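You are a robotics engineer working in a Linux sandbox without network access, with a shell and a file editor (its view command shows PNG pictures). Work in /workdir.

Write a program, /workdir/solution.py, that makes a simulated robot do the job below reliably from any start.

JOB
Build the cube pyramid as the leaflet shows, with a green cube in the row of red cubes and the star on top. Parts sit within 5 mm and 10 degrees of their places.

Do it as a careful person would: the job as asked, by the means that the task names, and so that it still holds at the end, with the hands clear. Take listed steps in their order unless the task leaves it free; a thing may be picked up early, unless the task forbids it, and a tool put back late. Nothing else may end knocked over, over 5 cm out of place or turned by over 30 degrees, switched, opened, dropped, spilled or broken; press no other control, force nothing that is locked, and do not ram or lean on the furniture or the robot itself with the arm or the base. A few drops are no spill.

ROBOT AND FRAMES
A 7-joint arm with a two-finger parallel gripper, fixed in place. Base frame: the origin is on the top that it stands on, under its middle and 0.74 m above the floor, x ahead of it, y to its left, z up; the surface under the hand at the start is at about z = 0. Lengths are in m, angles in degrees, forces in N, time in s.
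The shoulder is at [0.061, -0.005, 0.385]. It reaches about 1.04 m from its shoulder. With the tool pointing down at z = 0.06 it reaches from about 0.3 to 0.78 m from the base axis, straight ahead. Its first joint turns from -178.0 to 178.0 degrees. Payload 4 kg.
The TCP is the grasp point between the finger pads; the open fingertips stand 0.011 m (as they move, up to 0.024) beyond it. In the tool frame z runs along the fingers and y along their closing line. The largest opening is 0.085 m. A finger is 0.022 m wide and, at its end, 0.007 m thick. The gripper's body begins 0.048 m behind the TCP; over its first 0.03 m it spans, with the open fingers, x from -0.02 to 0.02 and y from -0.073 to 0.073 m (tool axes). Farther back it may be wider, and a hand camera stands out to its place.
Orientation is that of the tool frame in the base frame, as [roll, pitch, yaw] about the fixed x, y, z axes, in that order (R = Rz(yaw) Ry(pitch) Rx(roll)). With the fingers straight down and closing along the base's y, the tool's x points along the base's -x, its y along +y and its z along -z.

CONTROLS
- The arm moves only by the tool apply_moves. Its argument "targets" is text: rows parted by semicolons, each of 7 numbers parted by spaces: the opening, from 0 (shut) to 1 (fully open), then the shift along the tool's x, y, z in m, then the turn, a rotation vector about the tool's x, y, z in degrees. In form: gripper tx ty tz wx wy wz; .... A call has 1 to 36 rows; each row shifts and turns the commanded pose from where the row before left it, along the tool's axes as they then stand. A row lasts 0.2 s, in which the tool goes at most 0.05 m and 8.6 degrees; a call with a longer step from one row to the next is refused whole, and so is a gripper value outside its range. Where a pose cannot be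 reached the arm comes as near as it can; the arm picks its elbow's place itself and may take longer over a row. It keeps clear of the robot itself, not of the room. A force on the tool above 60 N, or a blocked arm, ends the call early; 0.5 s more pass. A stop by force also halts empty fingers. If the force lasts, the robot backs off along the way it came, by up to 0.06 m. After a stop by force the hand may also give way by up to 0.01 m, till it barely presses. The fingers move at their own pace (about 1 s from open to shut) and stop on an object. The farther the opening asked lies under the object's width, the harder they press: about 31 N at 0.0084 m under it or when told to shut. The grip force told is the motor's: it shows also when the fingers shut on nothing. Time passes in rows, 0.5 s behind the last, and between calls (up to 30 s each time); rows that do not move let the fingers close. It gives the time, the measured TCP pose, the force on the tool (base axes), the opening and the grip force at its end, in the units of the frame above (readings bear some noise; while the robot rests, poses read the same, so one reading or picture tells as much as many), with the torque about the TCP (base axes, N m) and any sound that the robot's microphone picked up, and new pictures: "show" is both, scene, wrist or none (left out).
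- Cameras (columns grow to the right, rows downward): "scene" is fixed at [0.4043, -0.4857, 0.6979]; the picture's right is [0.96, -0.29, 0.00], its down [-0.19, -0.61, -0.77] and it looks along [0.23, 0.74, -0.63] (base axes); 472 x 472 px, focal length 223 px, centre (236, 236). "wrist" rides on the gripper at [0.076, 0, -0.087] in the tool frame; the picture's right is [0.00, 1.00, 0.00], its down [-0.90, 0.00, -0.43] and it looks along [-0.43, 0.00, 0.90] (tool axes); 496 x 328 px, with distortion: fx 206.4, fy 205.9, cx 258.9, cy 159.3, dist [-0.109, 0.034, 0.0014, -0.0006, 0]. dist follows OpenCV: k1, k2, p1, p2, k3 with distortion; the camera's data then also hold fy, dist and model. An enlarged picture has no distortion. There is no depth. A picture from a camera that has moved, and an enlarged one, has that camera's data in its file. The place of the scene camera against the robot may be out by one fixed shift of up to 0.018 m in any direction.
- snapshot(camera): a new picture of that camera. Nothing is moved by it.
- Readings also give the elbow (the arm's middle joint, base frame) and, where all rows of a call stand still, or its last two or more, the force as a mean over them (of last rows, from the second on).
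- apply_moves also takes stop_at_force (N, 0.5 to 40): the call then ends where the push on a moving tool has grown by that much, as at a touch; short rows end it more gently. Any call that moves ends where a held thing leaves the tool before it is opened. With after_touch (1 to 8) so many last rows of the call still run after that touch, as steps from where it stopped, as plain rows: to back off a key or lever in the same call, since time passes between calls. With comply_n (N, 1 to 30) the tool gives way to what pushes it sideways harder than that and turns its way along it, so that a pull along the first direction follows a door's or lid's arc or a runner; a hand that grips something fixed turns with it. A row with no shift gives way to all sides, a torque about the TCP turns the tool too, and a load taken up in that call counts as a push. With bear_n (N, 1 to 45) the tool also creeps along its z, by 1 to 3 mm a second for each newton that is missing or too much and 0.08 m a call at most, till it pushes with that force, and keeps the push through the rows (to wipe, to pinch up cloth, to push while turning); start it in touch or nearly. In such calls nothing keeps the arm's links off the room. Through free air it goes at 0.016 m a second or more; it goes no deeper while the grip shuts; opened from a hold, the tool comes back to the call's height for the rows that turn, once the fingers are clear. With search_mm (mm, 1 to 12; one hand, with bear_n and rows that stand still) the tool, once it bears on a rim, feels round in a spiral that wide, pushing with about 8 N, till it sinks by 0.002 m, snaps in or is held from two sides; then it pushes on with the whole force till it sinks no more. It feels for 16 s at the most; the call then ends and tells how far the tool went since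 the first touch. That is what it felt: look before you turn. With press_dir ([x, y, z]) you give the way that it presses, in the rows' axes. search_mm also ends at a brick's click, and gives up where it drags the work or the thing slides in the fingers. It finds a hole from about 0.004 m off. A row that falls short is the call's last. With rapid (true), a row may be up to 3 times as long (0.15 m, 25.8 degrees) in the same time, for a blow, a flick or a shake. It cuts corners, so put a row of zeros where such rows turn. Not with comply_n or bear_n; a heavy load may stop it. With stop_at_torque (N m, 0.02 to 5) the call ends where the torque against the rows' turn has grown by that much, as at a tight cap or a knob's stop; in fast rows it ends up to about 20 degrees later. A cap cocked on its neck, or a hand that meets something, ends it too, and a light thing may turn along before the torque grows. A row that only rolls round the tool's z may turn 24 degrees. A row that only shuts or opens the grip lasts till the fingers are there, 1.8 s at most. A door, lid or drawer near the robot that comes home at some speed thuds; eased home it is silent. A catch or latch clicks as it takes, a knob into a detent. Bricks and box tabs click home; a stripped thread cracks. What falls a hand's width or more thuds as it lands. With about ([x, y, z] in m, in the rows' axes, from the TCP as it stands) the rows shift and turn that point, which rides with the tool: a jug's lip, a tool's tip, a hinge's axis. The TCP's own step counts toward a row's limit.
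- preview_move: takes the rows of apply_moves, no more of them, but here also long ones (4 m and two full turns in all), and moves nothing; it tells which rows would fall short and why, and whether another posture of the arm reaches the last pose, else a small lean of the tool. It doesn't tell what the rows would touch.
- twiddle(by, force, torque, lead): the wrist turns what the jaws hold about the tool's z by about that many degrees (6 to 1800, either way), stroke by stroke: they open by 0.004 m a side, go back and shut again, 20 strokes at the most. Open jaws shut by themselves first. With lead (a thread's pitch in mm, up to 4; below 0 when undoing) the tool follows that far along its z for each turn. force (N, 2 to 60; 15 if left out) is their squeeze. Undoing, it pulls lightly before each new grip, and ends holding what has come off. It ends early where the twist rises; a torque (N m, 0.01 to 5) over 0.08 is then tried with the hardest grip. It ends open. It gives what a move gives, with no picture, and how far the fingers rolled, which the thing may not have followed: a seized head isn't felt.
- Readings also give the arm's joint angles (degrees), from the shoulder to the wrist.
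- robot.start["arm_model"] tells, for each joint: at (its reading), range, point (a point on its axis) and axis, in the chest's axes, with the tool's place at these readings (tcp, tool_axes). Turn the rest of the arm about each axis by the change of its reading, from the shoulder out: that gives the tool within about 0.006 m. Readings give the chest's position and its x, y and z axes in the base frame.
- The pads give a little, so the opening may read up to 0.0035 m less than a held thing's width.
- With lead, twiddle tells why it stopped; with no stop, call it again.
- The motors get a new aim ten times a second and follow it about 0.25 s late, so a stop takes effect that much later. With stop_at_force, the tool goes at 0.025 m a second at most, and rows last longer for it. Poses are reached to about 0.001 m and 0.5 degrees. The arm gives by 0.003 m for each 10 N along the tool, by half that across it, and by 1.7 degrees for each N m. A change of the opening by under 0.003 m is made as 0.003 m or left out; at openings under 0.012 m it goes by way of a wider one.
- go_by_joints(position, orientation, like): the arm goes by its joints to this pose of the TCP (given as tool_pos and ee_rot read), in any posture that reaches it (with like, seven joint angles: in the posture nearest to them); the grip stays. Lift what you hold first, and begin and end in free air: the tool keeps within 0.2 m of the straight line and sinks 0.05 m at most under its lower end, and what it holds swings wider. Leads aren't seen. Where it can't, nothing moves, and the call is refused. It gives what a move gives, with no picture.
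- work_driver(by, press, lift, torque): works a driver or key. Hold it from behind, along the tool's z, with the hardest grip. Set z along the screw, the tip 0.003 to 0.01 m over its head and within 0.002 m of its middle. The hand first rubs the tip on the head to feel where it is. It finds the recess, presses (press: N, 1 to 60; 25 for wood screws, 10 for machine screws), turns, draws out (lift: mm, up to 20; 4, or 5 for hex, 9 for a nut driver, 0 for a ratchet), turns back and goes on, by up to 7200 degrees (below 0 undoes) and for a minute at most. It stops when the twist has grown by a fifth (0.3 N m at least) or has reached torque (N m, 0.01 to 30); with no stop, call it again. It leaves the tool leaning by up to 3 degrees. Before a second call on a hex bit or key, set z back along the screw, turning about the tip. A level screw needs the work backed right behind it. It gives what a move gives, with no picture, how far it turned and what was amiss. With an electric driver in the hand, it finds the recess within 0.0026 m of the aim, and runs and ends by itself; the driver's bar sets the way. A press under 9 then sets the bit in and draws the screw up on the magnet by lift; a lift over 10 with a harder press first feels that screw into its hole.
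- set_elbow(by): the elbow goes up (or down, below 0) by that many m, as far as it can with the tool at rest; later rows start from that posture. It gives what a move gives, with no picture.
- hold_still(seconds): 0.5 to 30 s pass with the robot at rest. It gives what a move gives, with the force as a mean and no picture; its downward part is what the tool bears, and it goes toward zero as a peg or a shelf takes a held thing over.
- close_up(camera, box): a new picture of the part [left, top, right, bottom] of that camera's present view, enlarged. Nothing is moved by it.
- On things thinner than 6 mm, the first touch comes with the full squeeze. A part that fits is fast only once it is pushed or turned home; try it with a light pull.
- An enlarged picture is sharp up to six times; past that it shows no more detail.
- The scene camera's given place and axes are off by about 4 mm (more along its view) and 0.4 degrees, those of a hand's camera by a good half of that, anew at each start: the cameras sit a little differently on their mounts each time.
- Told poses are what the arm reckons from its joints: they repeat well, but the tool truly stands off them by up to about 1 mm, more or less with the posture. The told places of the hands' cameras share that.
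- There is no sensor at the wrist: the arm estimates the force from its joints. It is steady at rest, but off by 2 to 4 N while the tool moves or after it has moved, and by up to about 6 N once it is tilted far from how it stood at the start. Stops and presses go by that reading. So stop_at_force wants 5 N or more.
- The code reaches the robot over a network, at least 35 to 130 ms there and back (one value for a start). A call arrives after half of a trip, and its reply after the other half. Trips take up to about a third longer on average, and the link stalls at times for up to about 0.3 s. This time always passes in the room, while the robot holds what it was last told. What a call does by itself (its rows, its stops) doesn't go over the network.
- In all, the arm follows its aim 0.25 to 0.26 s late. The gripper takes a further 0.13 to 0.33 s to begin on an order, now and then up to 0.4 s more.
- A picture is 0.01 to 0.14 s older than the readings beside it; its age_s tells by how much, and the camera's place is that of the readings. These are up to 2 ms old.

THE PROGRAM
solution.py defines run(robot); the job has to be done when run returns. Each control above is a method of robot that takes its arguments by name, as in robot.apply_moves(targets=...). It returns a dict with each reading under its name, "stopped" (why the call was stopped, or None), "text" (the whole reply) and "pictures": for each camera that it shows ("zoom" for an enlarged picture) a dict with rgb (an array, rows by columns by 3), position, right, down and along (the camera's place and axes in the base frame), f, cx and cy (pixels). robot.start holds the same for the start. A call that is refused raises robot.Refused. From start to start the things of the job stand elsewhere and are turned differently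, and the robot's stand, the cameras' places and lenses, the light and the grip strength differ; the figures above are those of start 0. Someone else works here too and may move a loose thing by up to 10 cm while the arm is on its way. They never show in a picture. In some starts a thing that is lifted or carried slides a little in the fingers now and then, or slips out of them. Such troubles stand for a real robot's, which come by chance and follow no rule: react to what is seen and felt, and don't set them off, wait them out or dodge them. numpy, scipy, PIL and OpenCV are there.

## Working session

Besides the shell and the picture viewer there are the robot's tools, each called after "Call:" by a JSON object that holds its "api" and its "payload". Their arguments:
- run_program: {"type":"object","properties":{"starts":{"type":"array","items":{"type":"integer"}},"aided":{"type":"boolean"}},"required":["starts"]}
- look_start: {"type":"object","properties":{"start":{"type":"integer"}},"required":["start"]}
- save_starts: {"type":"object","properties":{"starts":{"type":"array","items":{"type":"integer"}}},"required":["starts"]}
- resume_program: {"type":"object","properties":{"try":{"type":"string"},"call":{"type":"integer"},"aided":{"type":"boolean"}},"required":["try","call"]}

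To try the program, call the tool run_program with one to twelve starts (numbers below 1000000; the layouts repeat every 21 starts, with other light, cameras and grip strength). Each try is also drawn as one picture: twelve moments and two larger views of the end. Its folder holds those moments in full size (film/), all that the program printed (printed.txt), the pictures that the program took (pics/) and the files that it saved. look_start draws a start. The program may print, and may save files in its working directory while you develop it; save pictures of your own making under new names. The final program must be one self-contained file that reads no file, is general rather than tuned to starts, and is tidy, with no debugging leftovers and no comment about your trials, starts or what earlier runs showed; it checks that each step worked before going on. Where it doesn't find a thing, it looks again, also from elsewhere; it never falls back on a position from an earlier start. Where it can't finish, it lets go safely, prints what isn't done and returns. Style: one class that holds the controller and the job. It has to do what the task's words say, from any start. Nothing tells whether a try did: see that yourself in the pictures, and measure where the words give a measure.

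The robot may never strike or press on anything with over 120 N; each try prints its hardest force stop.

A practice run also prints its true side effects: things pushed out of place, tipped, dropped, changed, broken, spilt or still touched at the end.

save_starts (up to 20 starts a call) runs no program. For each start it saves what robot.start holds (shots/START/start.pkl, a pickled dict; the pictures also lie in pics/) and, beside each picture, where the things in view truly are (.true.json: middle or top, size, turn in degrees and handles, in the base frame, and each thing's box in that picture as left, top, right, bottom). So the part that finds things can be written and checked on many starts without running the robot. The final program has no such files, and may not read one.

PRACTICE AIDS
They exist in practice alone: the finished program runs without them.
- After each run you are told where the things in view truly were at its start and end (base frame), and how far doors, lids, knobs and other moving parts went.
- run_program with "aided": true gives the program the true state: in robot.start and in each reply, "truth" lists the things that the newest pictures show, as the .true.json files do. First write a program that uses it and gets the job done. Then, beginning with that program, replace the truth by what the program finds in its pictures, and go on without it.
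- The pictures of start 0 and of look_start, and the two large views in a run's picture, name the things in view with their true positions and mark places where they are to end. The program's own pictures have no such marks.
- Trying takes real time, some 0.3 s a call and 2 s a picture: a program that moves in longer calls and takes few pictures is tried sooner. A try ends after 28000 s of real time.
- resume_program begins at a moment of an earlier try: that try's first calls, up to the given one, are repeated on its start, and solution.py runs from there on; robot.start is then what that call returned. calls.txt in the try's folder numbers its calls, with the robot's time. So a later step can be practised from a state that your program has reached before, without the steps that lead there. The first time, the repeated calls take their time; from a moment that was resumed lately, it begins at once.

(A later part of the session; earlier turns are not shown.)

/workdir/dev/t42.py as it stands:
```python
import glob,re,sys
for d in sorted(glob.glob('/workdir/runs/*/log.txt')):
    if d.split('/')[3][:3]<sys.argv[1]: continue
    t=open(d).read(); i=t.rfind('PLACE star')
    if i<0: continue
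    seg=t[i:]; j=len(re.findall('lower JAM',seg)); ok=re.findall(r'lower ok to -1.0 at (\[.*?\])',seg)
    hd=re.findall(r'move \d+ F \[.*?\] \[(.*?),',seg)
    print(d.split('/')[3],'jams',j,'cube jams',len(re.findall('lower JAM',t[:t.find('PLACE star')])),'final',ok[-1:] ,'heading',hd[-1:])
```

Call:
{"api": "run_program", "payload": {"starts": [10,12,2,13,17,18,19,20]}}

```text
start 10: the program ran to its end; ended at 564 s after 415 calls; force stops 0; side effects: none; picture: runs/024_start10/film.png
truly, at the start (base frame, m): cube middle [0.088, 0.304, 0.018], turned 131.0 degrees; cube middle [0.17, 0.294, 0.018], turned 37.0 degrees; cube middle [0.441, 0.682, 0.018], turned 32.0 degrees; cube middle [0.371, 0.348, 0.018], turned -117.0 degrees; cube middle [0.453, 0.6, 0.018], turned -17.0 degrees; cube middle [0.009, 0.298, 0.018], turned 15.0 degrees; cube middle [0.224, 0.618, 0.018], turned -157.0 degrees; cube middle [0.254, 0.332, 0.018], turned -109.0 degrees; cube middle [0.547, 0.694, 0.018], turned 143.0 degrees; cube middle [0.28, 0.671, 0.018], turned -49.0 degrees; cube middle [0.028, 0.392, 0.018], turned -94.0 degrees; cube middle [0.15, 0.43, 0.018], turned -7.0 degrees; cube middle [0.509, 0.524, 0.018], turned -143.0 degrees; cube middle [0.136, 0.351, 0.018], turned -109.0 degrees; cube middle [0.353, 0.419, 0.018], turned 81.0 degrees; star topper middle [0.3, 0.793, 0.032], turned 1.0 degrees
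truly, at the end (base frame, m): cube middle [0.308, 0.519, 0.054], turned 135.0 degrees; cube middle [0.228, 0.44, 0.054], turned -45.0 degrees; cube middle [0.268, 0.48, 0.162], turned 45.0 degrees; cube middle [0.202, 0.414, 0.054], turned -135.0 degrees; cube middle [0.282, 0.494, 0.054], turned -45.0 degrees; cube middle [0.254, 0.467, 0.198], turned -45.0 degrees; cube middle [0.242, 0.454, 0.09], turned 136.0 degrees; cube middle [0.215, 0.426, 0.09], turned -135.0 degrees; cube middle [0.295, 0.507, 0.09], turned 135.0 degrees; cube middle [0.228, 0.44, 0.126], turned -45.0 degrees; cube middle [0.255, 0.466, 0.126], turned 135.0 degrees; cube middle [0.281, 0.493, 0.126], turned -135.0 degrees; cube middle [0.242, 0.453, 0.162], turned -135.0 degrees; cube middle [0.268, 0.48, 0.09], turned -135.0 degrees; cube middle [0.255, 0.467, 0.054], turned 45.0 degrees; star topper middle [0.254, 0.467, 0.239], turned 46.0 degrees
Setback: the part slipped out of the fingers.
Setback: the part slipped out of the fingers.
The pyramid stands, with the star on top.

start 12: the program ran to its end; ended at 532 s after 386 calls; force stops 0; side effects: none; picture: runs/024_start12/film.png
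truly, at the start (base frame, m): cube middle [0.146, 0.284, 0.018], turned 106.0 degrees; cube middle [0.228, 0.31, 0.018], turned 2.0 degrees; cube middle [0.829, 0.347, 0.018], turned 168.0 degrees; cube middle [0.362, 0.091, 0.018], turned -7.0 degrees; cube middle [0.845, 0.272, 0.018], turned -122.0 degrees; cube middle [0.384, 0.154, 0.018], turned -140.0 degrees; cube middle [0.572, 0.387, 0.018], turned 40.0 degrees; cube middle [0.186, 0.215, 0.018], turned -168.0 degrees; cube middle [0.759, 0.269, 0.018], turned 10.0 degrees; cube middle [0.685, 0.102, 0.018], turned 70.0 degrees; cube middle [0.067, 0.371, 0.018], turned -18.0 degrees; cube middle [0.402, 0.384, 0.018], turned 114.0 degrees; cube middle [0.594, 0.139, 0.018], turned 0.0 degrees; cube middle [0.468, 0.353, 0.018], turned -139.0 degrees; cube middle [0.514, 0.083, 0.018], turned -80.0 degrees; star topper middle [0.647, 0.271, 0.032], turned -55.0 degrees
truly, at the end (base frame, m): cube middle [0.441, 0.25, 0.162], turned 0.0 degrees; cube middle [0.497, 0.25, 0.054], turned -90.0 degrees; cube middle [0.517, 0.249, 0.09], turned 180.0 degrees; cube middle [0.422, 0.25, 0.054], turned -90.0 degrees; cube middle [0.533, 0.25, 0.054], turned -180.0 degrees; cube middle [0.404, 0.25, 0.09], turned -180.0 degrees; cube middle [0.441, 0.249, 0.09], turned 0.0 degrees; cube middle [0.46, 0.25, 0.126], turned 180.0 degrees; cube middle [0.48, 0.25, 0.162], turned 0.0 degrees; cube middle [0.423, 0.25, 0.126], turned 90.0 degrees; cube middle [0.46, 0.25, 0.198], turned -90.0 degrees; cube middle [0.498, 0.25, 0.126], turned 90.0 degrees; cube middle [0.385, 0.25, 0.054], turned -90.0 degrees; cube middle [0.46, 0.25, 0.054], turned -180.0 degrees; cube middle [0.478, 0.25, 0.09], turned -90.0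 degrees; star topper middle [0.46, 0.25, 0.239], turned 0.0 degrees
Setback: the part slipped out of the fingers.
The pyramid stands, with the star on top.

start 2: the program ran to its end; ended at 599 s after 451 calls; force stops 0; side effects: none; picture: runs/024_start2/film.png
truly, at the start (base frame, m): cube middle [0.287, 0.266, 0.018], turned -177.0 degrees; cube middle [0.24, 0.065, 0.018], turned 73.0 degrees; cube middle [0.395, -0.198, 0.018], turned 29.0 degrees; cube middle [0.632, -0.193, 0.018], turned 123.0 degrees; cube middle [0.507, -0.252, 0.018], turned 56.0 degrees; cube middle [0.48, -0.013, 0.018], turned -18.0 degrees; cube middle [0.497, -0.154, 0.018], turned 136.0 degrees; cube middle [0.341, -0.15, 0.018], turned 112.0 degrees; cube middle [0.47, -0.359, 0.018], turned 168.0 degrees; cube middle [0.258, -0.248, 0.018], turned 67.0 degrees; cube middle [0.24, -0.032, 0.018], turned 70.0 degrees; cube middle [0.413, 0.007, 0.018], turned 143.0 degrees; cube middle [0.772, -0.345, 0.018], turned -63.0 degrees; cube middle [0.54, -0.073, 0.018], turned 94.0 degrees; cube middle [0.283, 0.131, 0.018], turned -140.0 degrees; star topper middle [0.671, -0.249, 0.032], turned -124.0 degrees
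truly, at the end (base frame, m): cube middle [0.423, -0.141, 0.054], turned 45.0 degrees; cube middle [0.369, -0.086, 0.054], turned 45.0 degrees; cube middle [0.356, -0.073, 0.09], turned -45.0 degrees; cube middle [0.448, -0.166, 0.054], turned 135.0 degrees; cube middle [0.343, -0.061, 0.054], turned 45.0 degrees; cube middle [0.37, -0.087, 0.126], turned -45.0 degrees; cube middle [0.381, -0.099, 0.09], turned 45.0 degrees; cube middle [0.396, -0.113, 0.054], turned 45.0 degrees; cube middle [0.409, -0.127, 0.162], turned 135.0 degrees; cube middle [0.436, -0.154, 0.09], turned 45.0 degrees; cube middle [0.396, -0.113, 0.126], turned 45.0 degrees; cube middle [0.423, -0.14, 0.126], turned 135.0 degrees; cube middle [0.383, -0.1, 0.162], turned -45.0 degrees; cube middle [0.409, -0.126, 0.09], turned 45.0 degrees; cube middle [0.396, -0.113, 0.198], turned 135.0 degrees; star topper middle [0.396, -0.113, 0.239], turned 135.0 degrees
Setback: the part slipped out of the fingers.
Setback: the part slipped out of the fingers.
The pyramid stands, with the star on top.

start 13: the program ran to its end; ended at 626 s after 436 calls; force stops 0; side effects: none; picture: runs/024_start13/film.png
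truly, at the start (base frame, m): cube middle [0.656, 0.571, 0.018], turned 28.0 degrees; cube middle [0.701, 0.346, 0.018], turned -41.0 degrees; cube middle [0.212, 0.03, 0.018], turned -174.0 degrees; cube middle [0.544, 0.197, 0.018], turned 77.0 degrees; cube middle [0.32, 0.44, 0.018], turned -31.0 degrees; cube middle [0.374, 0.512, 0.018], turned 123.0 degrees; cube middle [0.131, 0.28, 0.018], turned -80.0 degrees; cube middle [0.614, 0.326, 0.018], turned -51.0 degrees; cube middle [0.341, 0.166, 0.018], turned -14.0 degrees; cube middle [0.379, -0.099, 0.018], turned 15.0 degrees; cube middle [0.518, 0.294, 0.018], turned -127.0 degrees; cube middle [0.505, 0.505, 0.018], turned 175.0 degrees; cube middle [0.313, 0.238, 0.018], turned -166.0 degrees; cube middle [0.833, 0.589, 0.018], turned -26.0 degrees; cube middle [0.633, 0.413, 0.018], turned 72.0 degrees; star topper middle [0.374, 0.36, 0.032], turned 168.0 degrees
truly, at the end (base frame, m): cube middle [0.466, 0.324, 0.162], turned 45.0 degrees; cube middle [0.426, 0.285, 0.054], turned -45.0 degrees; cube middle [0.439, 0.298, 0.162], turned -135.0 degrees; cube middle [0.505, 0.364, 0.054], turned 135.0 degrees; cube middle [0.4, 0.259, 0.054], turned -45.0 degrees; cube middle [0.452, 0.311, 0.126], turned 135.0 degrees; cube middle [0.465, 0.325, 0.09], turned -135.0 degrees; cube middle [0.439, 0.298, 0.09], turned -45.0 degrees; cube middle [0.413, 0.272, 0.09], turned -45.0 degrees; cube middle [0.453, 0.312, 0.198], turned 45.0 degrees; cube middle [0.452, 0.312, 0.054], turned -45.0 degrees; cube middle [0.425, 0.286, 0.126], turned 135.0 degrees; cube middle [0.479, 0.339, 0.054], turned -135.0 degrees; cube middle [0.492, 0.352, 0.09], turned -45.0 degrees; cube middle [0.479, 0.339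, 0.126], turned 45.0 degrees; star topper middle [0.453, 0.312, 0.239], turned 44.0 degrees
Setback: the part slipped out of the fingers.
Setback: no part can be had for the star.
Setback: there is no room to grip the part.
The pyramid stands, with the star on top.

start 17: the program ran to its end; ended at 656 s after 453 calls; force stops 0; side effects: none; picture: runs/024_start17/film.png
truly, at the start (base frame, m): cube middle [0.54, 0.058, 0.018], turned -148.0 degrees; cube middle [0.258, -0.08, 0.018], turned -84.0 degrees; cube middle [0.492, 0.352, 0.018], turned -38.0 degrees; cube middle [0.472, 0.478, 0.018], turned 62.0 degrees; cube middle [0.567, 0.364, 0.018], turned -29.0 degrees; cube middle [0.184, 0.141, 0.018], turned 84.0 degrees; cube middle [0.42, 0.394, 0.018], turned 81.0 degrees; cube middle [0.563, 0.233, 0.018], turned 64.0 degrees; cube middle [0.762, 0.303, 0.018], turned -102.0 degrees; cube middle [0.665, 0.358, 0.018], turned -88.0 degrees; cube middle [0.146, 0.238, 0.018], turned -85.0 degrees; cube middle [0.431, 0.089, 0.018], turned -83.0 degrees; cube middle [0.554, 0.517, 0.018], turned 73.0 degrees; cube middle [0.361, 0.299, 0.018], turned -84.0 degrees; cube middle [0.303, 0.227, 0.018], turned 83.0 degrees; star topper middle [0.666, 0.257, 0.032], turned 133.0 degrees
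truly, at the end (base frame, m): cube middle [0.441, 0.228, 0.054], turned -135.0 degrees; cube middle [0.453, 0.241, 0.162], turned -45.0 degrees; cube middle [0.428, 0.215, 0.09], turned 45.0 degrees; cube middle [0.52, 0.307, 0.054], turned 45.0 degrees; cube middle [0.415, 0.202, 0.054], turned -45.0 degrees; cube middle [0.466, 0.254, 0.198], turned 135.0 degrees; cube middle [0.454, 0.241, 0.09], turned 45.0 degrees; cube middle [0.467, 0.255, 0.054], turned 135.0 degrees; cube middle [0.48, 0.267, 0.162], turned -45.0 degrees; cube middle [0.441, 0.228, 0.126], turned -45.0 degrees; cube middle [0.468, 0.255, 0.126], turned -45.0 degrees; cube middle [0.493, 0.281, 0.126], turned -44.0 degrees; cube middle [0.494, 0.281, 0.054], turned 45.0 degrees; cube middle [0.48, 0.268, 0.09], turned 45.0 degrees; cube middle [0.507, 0.295, 0.09], turned 45.0 degrees; star topper middle [0.466, 0.254, 0.239], turned -135.0 degrees
Setback: the part slipped out of the fingers.
Setback: the part slipped out of the fingers.
Setback: no part can be had for the star.
The pyramid stands, with the star on top.

start 18: the program ran to its end; ended at 614 s after 450 calls; force stops 0; side effects: none; picture: runs/024_start18/film.png
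truly, at the start (base frame, m): cube middle [0.405, 0.315, 0.018], turned 50.0 degrees; cube middle [0.315, 0.13, 0.018], turned -123.0 degrees; cube middle [0.774, 0.342, 0.018], turned -112.0 degrees; cube middle [0.492, 0.335, 0.018], turned 164.0 degrees; cube middle [0.717, 0.151, 0.018], turned -115.0 degrees; cube middle [0.555, 0.403, 0.018], turned 79.0 degrees; cube middle [0.769, 0.264, 0.018], turned 175.0 degrees; cube middle [0.249, 0.253, 0.018], turned -167.0 degrees; cube middle [0.864, 0.168, 0.018], turned -121.0 degrees; cube middle [0.638, 0.199, 0.018], turned 177.0 degrees; cube middle [0.155, 0.32, 0.018], turned -49.0 degrees; cube middle [0.389, 0.241, 0.018], turned -96.0 degrees; cube middle [0.68, 0.324, 0.018], turned -90.0 degrees; cube middle [0.299, 0.398, 0.018], turned 139.0 degrees; cube middle [0.511, 0.131, 0.018], turned 157.0 degrees; star topper middle [0.579, 0.325, 0.032], turned 22.0 degrees
truly, at the end (base frame, m): cube middle [0.472, 0.25, 0.054], turned 90.0 degrees; cube middle [0.546, 0.251, 0.054], turned 180.0 degrees; cube middle [0.529, 0.251, 0.162], turned -180.0 degrees; cube middle [0.436, 0.25, 0.054], turned 90.0 degrees; cube middle [0.492, 0.25, 0.162], turned -90.0 degrees; cube middle [0.53, 0.249, 0.09], turned 0.0 degrees; cube middle [0.493, 0.25, 0.09], turned 180.0 degrees; cube middle [0.511, 0.25, 0.126], turned 180.0 degrees; cube middle [0.567, 0.25, 0.09], turned -90.0 degrees; cube middle [0.454, 0.25, 0.09], turned 180.0 degrees; cube middle [0.511, 0.25, 0.198], turned -90.0 degrees; cube middle [0.549, 0.25, 0.126], turned 89.0 degrees; cube middle [0.584, 0.25, 0.054], turned -90.0 degrees; cube middle [0.474, 0.25, 0.126], turned 90.0 degrees; cube middle [0.51, 0.249, 0.054], turned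 -180.0 degrees; star topper middle [0.511, 0.25, 0.239], turned 0.0 degrees
Setback: row 1 steps farther than a row can; nothing moved.
Setback: the part met something above the table.
Setback: the part met something above the table.
Setback: the part slipped out of the fingers.
Setback: the part slipped out of the fingers.
The pyramid stands, with the star on top.

start 19: the program ran to its end; ended at 494 s after 361 calls; force stops 0; side effects: none; picture: runs/024_start19/film.png
truly, at the start (base frame, m): cube middle [0.236, -0.282, 0.018], turned -173.0 degrees; cube middle [0.139, -0.339, 0.018], turned -73.0 degrees; cube middle [0.256, -0.619, 0.018], turned 77.0 degrees; cube middle [0.22, -0.211, 0.018], turned -10.0 degrees; cube middle [0.275, -0.438, 0.018], turned 47.0 degrees; cube middle [0.353, -0.21, 0.018], turned 87.0 degrees; cube middle [0.14, -0.555, 0.018], turned -4.0 degrees; cube middle [0.353, -0.469, 0.018], turned 42.0 degrees; cube middle [0.222, -0.738, 0.018], turned -161.0 degrees; cube middle [0.309, -0.719, 0.018], turned 162.0 degrees; cube middle [0.266, -0.058, 0.018], turned 82.0 degrees; cube middle [0.28, -0.126, 0.018], turned 165.0 degrees; cube middle [0.307, -0.545, 0.018], turned -76.0 degrees; cube middle [0.093, -0.198, 0.018], turned -35.0 degrees; cube middle [0.109, -0.49, 0.018], turned 7.0 degrees; star topper middle [0.316, -0.368, 0.032], turned -180.0 degrees
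truly, at the end (base frame, m): cube middle [0.2, -0.484, 0.054], turned 180.0 degrees; cube middle [0.2, -0.372, 0.054], turned 0.0 degrees; cube middle [0.2, -0.429, 0.09], turned 91.0 degrees; cube middle [0.199, -0.392, 0.162], turned -90.0 degrees; cube middle [0.2, -0.336, 0.054], turned 0.0 degrees; cube middle [0.2, -0.373, 0.126], turned 0.0 degrees; cube middle [0.2, -0.391, 0.09], turned 0.0 degrees; cube middle [0.2, -0.354, 0.09], turned 0.0 degrees; cube middle [0.2, -0.43, 0.162], turned -180.0 degrees; cube middle [0.2, -0.411, 0.126], turned 180.0 degrees; cube middle [0.2, -0.411, 0.198], turned 0.0 degrees; cube middle [0.2, -0.449, 0.126], turned 90.0 degrees; cube middle [0.2, -0.448, 0.054], turned -90.0 degrees; cube middle [0.2, -0.466, 0.09], turned 0.0 degrees; cube middle [0.2, -0.41, 0.054], turned 0.0 degrees; star topper middle [0.2, -0.411, 0.239], turned 90.0 degrees
Setback: the part slipped out of the fingers.
The pyramid stands, with the star on top.

start 20: the program ran to its end; ended at 612 s after 432 calls; force stops 0; side effects: none; picture: runs/024_start20/film.png
truly, at the start (base frame, m): cube middle [0.757, 0.324, 0.018], turned -48.0 degrees; cube middle [0.663, 0.294, 0.018], turned 104.0 degrees; cube middle [0.417, 0.15, 0.018], turned -167.0 degrees; cube middle [0.444, 0.272, 0.018], turned -113.0 degrees; cube middle [0.676, 0.123, 0.018], turned -113.0 degrees; cube middle [0.873, 0.216, 0.018], turned -38.0 degrees; cube middle [0.444, 0.069, 0.018], turned 149.0 degrees; cube middle [0.677, 0.212, 0.018], turned -52.0 degrees; cube middle [0.212, -0.053, 0.018], turned 92.0 degrees; cube middle [0.492, 0.012, 0.018], turned 84.0 degrees; cube middle [0.795, 0.394, 0.018], turned 85.0 degrees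; cube middle [0.605, 0.261, 0.018], turned 70.0 degrees; cube middle [0.374, -0.16, 0.018], turned 60.0 degrees; cube middle [0.574, 0.066, 0.018], turned -59.0 degrees; cube middle [0.565, 0.329, 0.018], turned 28.0 degrees; star topper middle [0.428, -0.117, 0.032], turned 56.0 degrees
truly, at the end (base frame, m): cube middle [0.496, 0.143, 0.054], turned -45.0 degrees; cube middle [0.47, 0.117, 0.054], turned 135.0 degrees; cube middle [0.524, 0.17, 0.054], turned 135.0 degrees; cube middle [0.576, 0.223, 0.054], turned -135.0 degrees; cube middle [0.55, 0.197, 0.054], turned -45.0 degrees; cube middle [0.524, 0.17, 0.126], turned 135.0 degrees; cube middle [0.537, 0.183, 0.09], turned 135.0 degrees; cube middle [0.511, 0.156, 0.09], turned -44.0 degrees; cube middle [0.524, 0.17, 0.198], turned 135.0 degrees; cube middle [0.484, 0.13, 0.09], turned 135.0 degrees; cube middle [0.511, 0.158, 0.162], turned 134.0 degrees; cube middle [0.496, 0.143, 0.126], turned 45.0 degrees; cube middle [0.537, 0.183, 0.162], turned 135.0 degrees; cube middle [0.563, 0.209, 0.09], turned -45.0 degrees; cube middle [0.55, 0.196, 0.126], turned 45.0 degrees; star topper middle [0.524, 0.171, 0.239], turned -135.0 degrees
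Setback: the part slipped out of the fingers.
The pyramid stands, with the star on top.
```

```bash
cd /workdir/dev; grep -n "met something" /workdir/runs/024_start18/log.txt | head -2; n=$(grep -n "met something" /workdir/runs/024_start18/log.txt | head -1 | cut -d: -f1); sed -n "$((n-32)),$((n+28))p" /workdir/runs/024_start18/log.txt | cut -c1-200
```

```text
35:[41 70s] TROUBLE in set_down the part met something above the table
44:[48 84s] TROUBLE in set_down the part met something above the table
[8 9s]  move 18  [509.5, 250.7, 420.7] [29.1, 8.5] err [0.2, -0.2, 0.7] j [27, 22, -2, 77, 1, 73, -1] e 775 w 85.1 f [0.2, 2.0, -0.6]
[11 13s]  move 18  [509.0, 251.2, 420.3] [-75.8, 8.7] err [-0.3, 0.3, 0.3] j [45, 31, 21, 64, -2, 89, -103] e 744 w 85.1 f [0.1, -0.1, -1.5]
[14 18s]  move 11  [493.6, 315.9, 184.0] [-75.7, 17.1] err [0.4, -0.8, -0.1] j [56, 50, 22, 76, -2, 64, -115] e 651 w 85.1 f [-0.5, 0.9, -1.1]
[15 18s]   rim 1.0 232 mount [-0.2, 0.5, -3.9] [0.3, 0.0, -0.0] stand [509.2, 251.3] 0.11
[17 25s]  move 18  [503.6, 248.2, 198.7] [28.9, -5.4] err [-0.0, 0.0, -0.2] j [20, 44, -15, 84, 12, 60, -10] e 689 w 85.1 f [-0.8, 0.6, -0.6]
[18 25s]   rim 0.96 223 mount [-0.1, -1.5, -4.3] [-2.5, -1.8, -1.7] stand [510.0, 250.1] 0.1
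[20 31s]  move 18  [556.8, 202.5, 184.0] [134.2, 17.1] err [0.2, 0.4, -0.1] j [-10, 60, -51, 74, 29, 68, 97] e 598 w 85.1 f [-2.3, 0.1, -0.6]
[21 31s]   rim 1.0 232 mount [-0.3, -1.4, -4.5] [-2.2, -1.3, -1.5] stand [510.1, 250.2] 0.14
[21 31s] CAL mount [-0.3, -1.4, -4.5] [-2.2, -1.3, -1.5] stand [510.1, 250.2] 0.14 leaflet [474.4, 462.0, 0.0] yaw -0.3 tilt 0.0
[21 31s]   NEW 14
[21 31s]   NEW yellow@[768.3, 264.8, 18.0] yaw 84.4 tilt 0.0
[21 31s]   NEW green@[157.0, 318.8, 18.0] yaw 43.8 tilt 0.0
[21 31s] PICK yellow*@[577.8, 324.2, 31.5] yaw 22.4 tilt 0.0 for None
[23 41s]  move 19  [577.1, 324.1, 127.8] [22.4, -0.1] err [-0.7, -0.1, -0.2] j [27, 58, -11, 67, 11, 56, -16] e 612 w 32.0 f [-1.4, 0.3, 0.2]
[25 42s]  move 3  [579.0, 325.1, 128.1] [21.9, -0.1] err [0.1, 0.8, 0.1] j [27, 58, -11, 67, 11, 56, -17] e 611 w 32.0 f [-1.8, -0.4, -0.8]
[26 46s]  move 16 F [578.8, 324.4, 48.8] [21.9, -0.1] err [-0.1, 0.1, -1.2] j [27, 65, -10, 68, 12, 49, -17] e 565 w 32.0 f [-0.3, 0.9, -0.3]
[27 48s]  move 1  [578.6, 324.4, 50.1] [21.9, -0.1] err [-0.3, 0.1, 0.1] j [27, 65, -10, 68, 12, 49, -17] e 566 w 12.0 f [0.3, 1.2, 0.3]
[28 49s]  move 6  [578.9, 324.8, 128.2] [21.9, -0.1] err [-0.0, 0.5, 0.2] j [27, 58, -10, 67, 10, 56, -17] e 611 w 12.0 f [-0.3, 1.1, -2.3]
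[28 49s] SET DOWN
[30 51s]  move 4  [515.1, 239.9, 127.9] [19.7, -0.2] err [-0.5, -0.4, -0.2] j [22, 48, -10, 91, 11, 42, -17] e 670 w 12.0 f [0.2, 0.1, -1.1]
[30 51s] CHAOS drop yellow star [515.1, 239.9, 127.9] in stand [5.0, -10.3, 127.9] filled 0
[32 54s]  move 1  [515.3, 240.2, 127.8] [19.8, -0.2] err [-0.3, -0.1, -0.3] j [22, 48, -10, 91, 11, 42, -17] e 670 w 12.4 f [0.4, 0.0, -0.8]
[34 55s]  move 5  [515.7, 240.3, 177.8] [19.8, -0.2] err [0.0, -0.0, -0.3] j [21, 43, -11, 89, 10, 49, -16] e 694 w 12.4 f [-0.6, 0.9, -2.2]
[34 55s] SET DOWN
[36 58s]  move 9  [410.2, 99.8, 127.8] [15.8, 0.2] err [0.0, -0.0, -0.3] j [10, 36, -8, 122, 12, 23, -12] e 726 w 12.4 f [0.9, 1.7, -1.9]
[37 58s]   grip [0.3, 0.0, 18.6] change [0.0, 0.0, 0.0] [0. 0. 0.] share 0.42 32 free [11.1, 0.6, 13.4] 1.6 
[37 58s]   MOVED green@[151.3, 320.8, 18.0] yaw 40.5 tilt 0.0 6.1
[38 58s]   grip [0.3, 0.0, 18.6] change [0.0, 0.0, 0.0] [0. 0. 0.] share 0.33 26 free [11.2, -0.6, 10.0] 11.0 
[39 66s]  move 3  [410.2, 99.9, 127.8] [15.8, 0.2] err [0.0, 0.1, -0.3] j [10, 36, -8, 122, 12, 23, -12] e 726 w 12.4 f [0.8, 1.7, -1.8]
[40 68s] STOPPED stopped in row 11: the force on the tool changed by as much as was asked; the commanded pose now lies on the row's line, as far along as the tool got [-1.2, 0.5, -0.9]
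[40 68s]  move 16 F [410.6, 99.4, 84.8] [15.8, 0.2] err [0.4, -0.4, 34.7] j [12, 42, -5, 123, 13, 15, -13] e 697 w 12.4 f [-1.2, 0.5, -0.9]
[41 70s]  move 4  [410.1, 99.7, 128.9] [15.8, -0.2] err [-0.1, -0.1, 0.8] j [10, 36, -8, 122, 12, 24, -11] e 727 w 12.4 f [-0.7, 2.2, -2.1]
[41 70s] TROUBLE in set_down the part met something above the table
[41 70s] SET DOWN
[43 72s]  move 5  [410.5, 100.0, 128.3] [15.8, -0.2] err [0.3, 0.2, 0.2] j [10, 36, -8, 122, 12, 23, -11] e 726 w 12.4 f [-0.2, 1.2, -1.6]
[44 72s]   grip [0.3, 0.0, 18.6] change [0.0, 0.0, 0.0] [0. 0. 0.] share 0.44 36 free [8.6, -1.2, 19.0] 4.3 
[45 72s]   grip [0.3, 0.0, 18.6] change [0.0, 0.0, 0.0] [0. 0. 0.] share 0.38 35 free [12.4, -2.1, 24.8] 1.4 
[46 80s]  move 3  [410.5, 99.8, 128.1] [16.3, 0.0] err [0.3, -0.0, 0.0] j [10, 36, -8, 122, 12, 23, -12] e 726 w 12.4 f [-1.0, 0.7, -1.5]
[47 83s] STOPPED stopped in row 11: the force on the tool changed by as much as was asked; the commanded pose now lies on the row's line, as far along as the tool got [-0.6, 1.2, -1.1]
[47 83s]  move 16 F [410.4, 100.5, 83.8] [16.1, 0.2] err [0.2, 0.7, 33.7] j [12, 42, -5, 123, 13, 15, -13] e 696 w 12.0 f [-0.6, 1.2, -1.1]
[48 84s]  move 4  [410.6, 99.2, 128.5] [16.0, 0.3] err [0.4, -0.6, 0.4] j [10, 36, -8, 122, 12, 23, -11] e 727 w 12.0 f [-0.1, 0.5, -1.7]
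[48 84s] TROUBLE in set_down the part met something above the table
[48 84s] SET DOWN
[50 86s]  move 5  [409.9, 100.4, 128.4] [16.0, 0.3] err [-0.3, 0.6, 0.3] j [10, 36, -8, 122, 12, 23, -12] e 727 w 12.0 f [-0.1, 0.7, -1.7]
[51 86s]   grip [0.3, 0.0, 18.6] change [0.0, 0.0, 0.0] [0. 0. 0.] share 0.59 17 free [-9.5, -0.9, 30.3] 28.8 
[52 86s]   grip [10.8, -0.5, 32.0] change [10.5, -0.5, 13.4] [ 0.2 -1.9 -0.4] share 0.56 48 free [10.8, -0.5, 32.0] 0.0 SLID
[53 93s]  move 3  [397.9, 96.3, 141.2] [15.7, 1.6] err [0.0, 0.1, 0.1] j [10, 32, -8, 125, 12, 21, -12] e 740 w 12.0 f [0.1, 1.1, -1.4]
[54 97s] STOPPED stopped in row 15: the force on the tool changed by as much as was asked; the commanded pose now lies on the row's line, as far along as the tool got [-0.9, 1.8, -1.1]
[54 97s]  move 16 F [398.5, 96.8, 81.9] [15.4, 2.2] err [-0.6, 0.4, 18.8] j [13, 42, -3, 127, 13, 9, -13] e 699 w 12.0 f [-0.9, 1.8, -1.1]
[55 98s]  move 1  [398.6, 96.2, 81.8] [15.4, 1.7] err [-0.2, -0.2, -0.1] j [13, 42, -3, 127, 13, 10, -13] e 699 w 26.9 f [-1.3, 0.8, -1.6]
[56 100s]  move 6  [397.9, 96.3, 159.8] [15.4, 1.7] err [0.3, 0.2, -0.1] j [9, 30, -9, 125, 11, 24, -11] e 751 w 26.9 f [-0.2, 1.1, -1.5]
[57 100s]   RELEASED seen [-98.7, -149.8, 31.5] 14.8 tilt 0.0 span 0.23 filled 0
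[57 100s] REVIEW []
[57 100s]   reviewed []
[57 100s] PICK green@[862.1, 168.5, 18.0] yaw 66.9 tilt 0.0 for None
[59 104s]  move 16  [840.4, 177.3, 112.6] [-23.1, 24.9] err [0.0, -0.5, 0.5] j [23, 74, 16, 37, 3, 51, -46] e 501 w 55.7 f [-0.4, 0.8, -1.0]
[61 106s]  move 4  [839.1, 182.7, 112.7] [-30.6, 30.2] err [-0.0, 0.1, 0.7] j [28, 75, 22, 38, 4, 50, -58] e 493 w 55.7 f [0.7, 1.4, 0.1]
[62 110s]  move 17 F [857.5, 171.7, 35.0] [-30.6, 30.2] err [0.4, -0.3, 1.0] j [25, 85, 22, 28, 4, 50, -59] e 419 w 55.7 f [0.1, 1.2, 0.4]
[63 111s]  move 1  [857.4, 171.3, 34.6] [-30.8, 30.1] err [0.3, -0.7, 0.6] j [25, 85, 22, 28, 4, 50, -59] e 418 w 36.1 f [-0.3, 0.7, -0.4]
[64 113s]  move 6  [839.3, 181.8, 112.3] [-30.8, 30.1] err [0.2, -0.8, 0.3] j [28, 75, 22, 38, 4, 50, -58] e 492 w 36.1 f [-0.1, 1.0, -0.1]
[64 113s] SET DOWN
```

```bash
cd /workdir/dev; grep -E "  grip .* share 0\.[0-5]" /workdir/runs/0{15,16,17,18,19,20,21,22,23,24}_*/log.txt | sed 's/.*runs.//; s/.log.txt//' | cut -c1-170 | head -30; cat /workdir/runs/0{15,16,17,18,19,20,21,22,23,24}_*/log.txt | grep -c "  grip "; for s in 13 17; do grep -vE "^\[[0-9]+ [0-9]+s\]  move|  grip|lower|STOPPED| rim" /workdir/runs/024_start$s/log.txt | cut -c1-150 | sed -n '/CHAOS drop yellow star/,$p' | grep -v final | head -24; done; python3 t42.py 024
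```

```text
021_start3:[89 672s]   grip [-11.0, 0.6, 10.6] change [0.0, 0.6, 1.8] [ 0.8  4.9 -1.2] share 0.55 51 free [-11.0, 0.6, 10.6] 0.0 SLID
022_start12:[437 631s]   grip [13.5, -0.0, 16.3] change [3.9, -0.0, -3.4] [ 0.3 -2.8 -0.4] share 0.51 50 free [13.5, -0.0, 16.3] 0.0 SLID
024_start18:[37 58s]   grip [0.3, 0.0, 18.6] change [0.0, 0.0, 0.0] [0. 0. 0.] share 0.42 32 free [11.1, 0.6, 13.4] 1.6 
024_start18:[38 58s]   grip [0.3, 0.0, 18.6] change [0.0, 0.0, 0.0] [0. 0. 0.] share 0.33 26 free [11.2, -0.6, 10.0] 11.0 
024_start18:[44 72s]   grip [0.3, 0.0, 18.6] change [0.0, 0.0, 0.0] [0. 0. 0.] share 0.44 36 free [8.6, -1.2, 19.0] 4.3 
024_start18:[45 72s]   grip [0.3, 0.0, 18.6] change [0.0, 0.0, 0.0] [0. 0. 0.] share 0.38 35 free [12.4, -2.1, 24.8] 1.4 
024_start18:[51 86s]   grip [0.3, 0.0, 18.6] change [0.0, 0.0, 0.0] [0. 0. 0.] share 0.59 17 free [-9.5, -0.9, 30.3] 28.8 
024_start18:[52 86s]   grip [10.8, -0.5, 32.0] change [10.5, -0.5, 13.4] [ 0.2 -1.9 -0.4] share 0.56 48 free [10.8, -0.5, 32.0] 0.0 SLID
024_start20:[400 553s]   grip [-10.0, 0.0, 20.2] change [0.0, 0.0, 0.0] [0. 0. 0.] share 0.58 77 free [-10.7, -2.4, 21.0] 2.7 
024_start20:[401 553s]   grip [-10.4, -1.5, 21.2] change [-0.5, -1.5, 1.0] [-0.2  0.4  1.3] share 0.51 67 free [-9.7, -1.8, 19.8] 3.1 
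2619
[352 494s] CHAOS drop yellow star [390.4, 358.4, 194.0] in stand [10.9, -76.8, 194.0] filled 15
[354 496s] TROUBLE in follow the part slipped out of the fingers
[354 496s] SEARCH missing 1
[357 499s]   NEW yellow*@[345.2, 294.5, 16.2] yaw 141.3 tilt 107.6
[357 499s] REVIEW [[-0.3, 0.1]]
[361 503s]   reviewed [[-0.4, 0.3]]
[361 503s] FREE UP star
[365 507s]   GONE yellow*@[345.0, 294.3, 19.4] yaw 141.0 tilt 110.0
[365 507s] TROUBLE in free_up no part can be had for the star
[365 507s] SEARCH missing 1
[368 511s]   NEW yellow*@[343.3, 289.2, 31.5] yaw 58.4 tilt 0.0
[368 511s] REVIEW [[-0.4, 0.3]]
[372 515s]   reviewed [[-0.3, 0.3]]
[372 515s] PICK yellow*@[343.3, 289.2, 31.5] yaw 58.4 tilt 0.0 for None
[375 520s]   GONE yellow*@[343.3, 289.2, 31.5] yaw 58.4 tilt 0.0
[375 520s]   NEW yellow*@[344.8, 294.6, 15.3] yaw 140.4 tilt 107.1
[375 520s] TROUBLE in pick there is no room to grip the part
[375 520s] REVIEW [[-0.3, 0.3]]
[379 524s]   reviewed [[-0.2, 0.2]]
[379 524s] FREE UP star
[383 528s]   GONE yellow*@[344.9, 294.7, 16.0] yaw 140.5 tilt 106.6
[383 528s]   NEW yellow*@[344.6, 294.6, 15.3] yaw 140.7 tilt 106.7
[383 528s] SHOVE [332.6, 234.6, 30.1] [332.6, 294.6, 30.1] [160.7, 0.0]
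[390 547s]   GONE yellow*@[344.6, 294.6, 15.3] yaw 140.7 tilt 106.7
[373 535s] CHAOS drop yellow star [599.0, 239.3, 191.7] in stand [82.9, -104.5, 191.7] filled 15
[375 538s] TROUBLE in follow the part slipped out of the fingers
[375 538s] SEARCH missing 1
[378 542s]   NEW yellow@[632.1, 230.8, 18.0] yaw 65.9 tilt 0.0
[417 612s] REVIEW [[-0.5, 0.3]]
[421 616s]   reviewed [[-0.3, 0.4]]
[421 616s] FREE UP star
[421 616s] TROUBLE in free_up no part can be had for the star
[422 618s] SEARCH missing 1
[425 622s]   GONE yellow@[632.1, 230.8, 18.0] yaw 65.9 tilt 0.0
[425 622s]   NEW yellow*@[632.8, 232.0, 31.5] yaw 153.9 tilt 0.0
[426 622s] REVIEW [[-0.3, 0.4]]
[430 626s]   reviewed [[-0.4, 0.3]]
[430 626s] PICK yellow*@[632.9, 232.1, 31.5] yaw 154.2 tilt 0.0 for star
[437 639s] PLACE star
[450 654s]   RELEASED seen [-0.9, 0.6, 239.5] -0.1 tilt 0.0 span 0.2 filled 16
[453 656s] END real 654 cpu 33
[453 656s] STAND 0.4664787827142174 0.25435673276848425 0.7877297578795589 mount [-0.9, 1.3, -1.5] [-3.4, 2.0, 4.2] stand [466.5, 254.4] 45.13
024_start10 jams 0 cube jams 0 final ['[-0.3, -0.8, -0.3]'] heading ['45.4']
024_start12 jams 0 cube jams 0 final ['[-0.3, 0.4, -0.3]'] heading ['-0.3']
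024_start13 jams 1 cube jams 3 final ['[0.5, -0.4, -0.4]'] heading ['44.3']
024_start17 jams 0 cube jams 0 final ['[-0.6, -0.5, -0.4]'] heading ['45.4']
024_start18 jams 1 cube jams 3 final ['[0.5, 0.0, -0.6]'] heading ['0.2']
024_start19 jams 0 cube jams 0 final ['[0.4, 0.4, -0.5]'] heading ['-89.8']
024_start2 jams 0 cube jams 1 final ['[-0.0, 0.8, -0.6]'] heading ['-45.4']
024_start20 jams 0 cube jams 1 final ['[-0.3, 0.1, -0.6]'] heading ['44.7']
```

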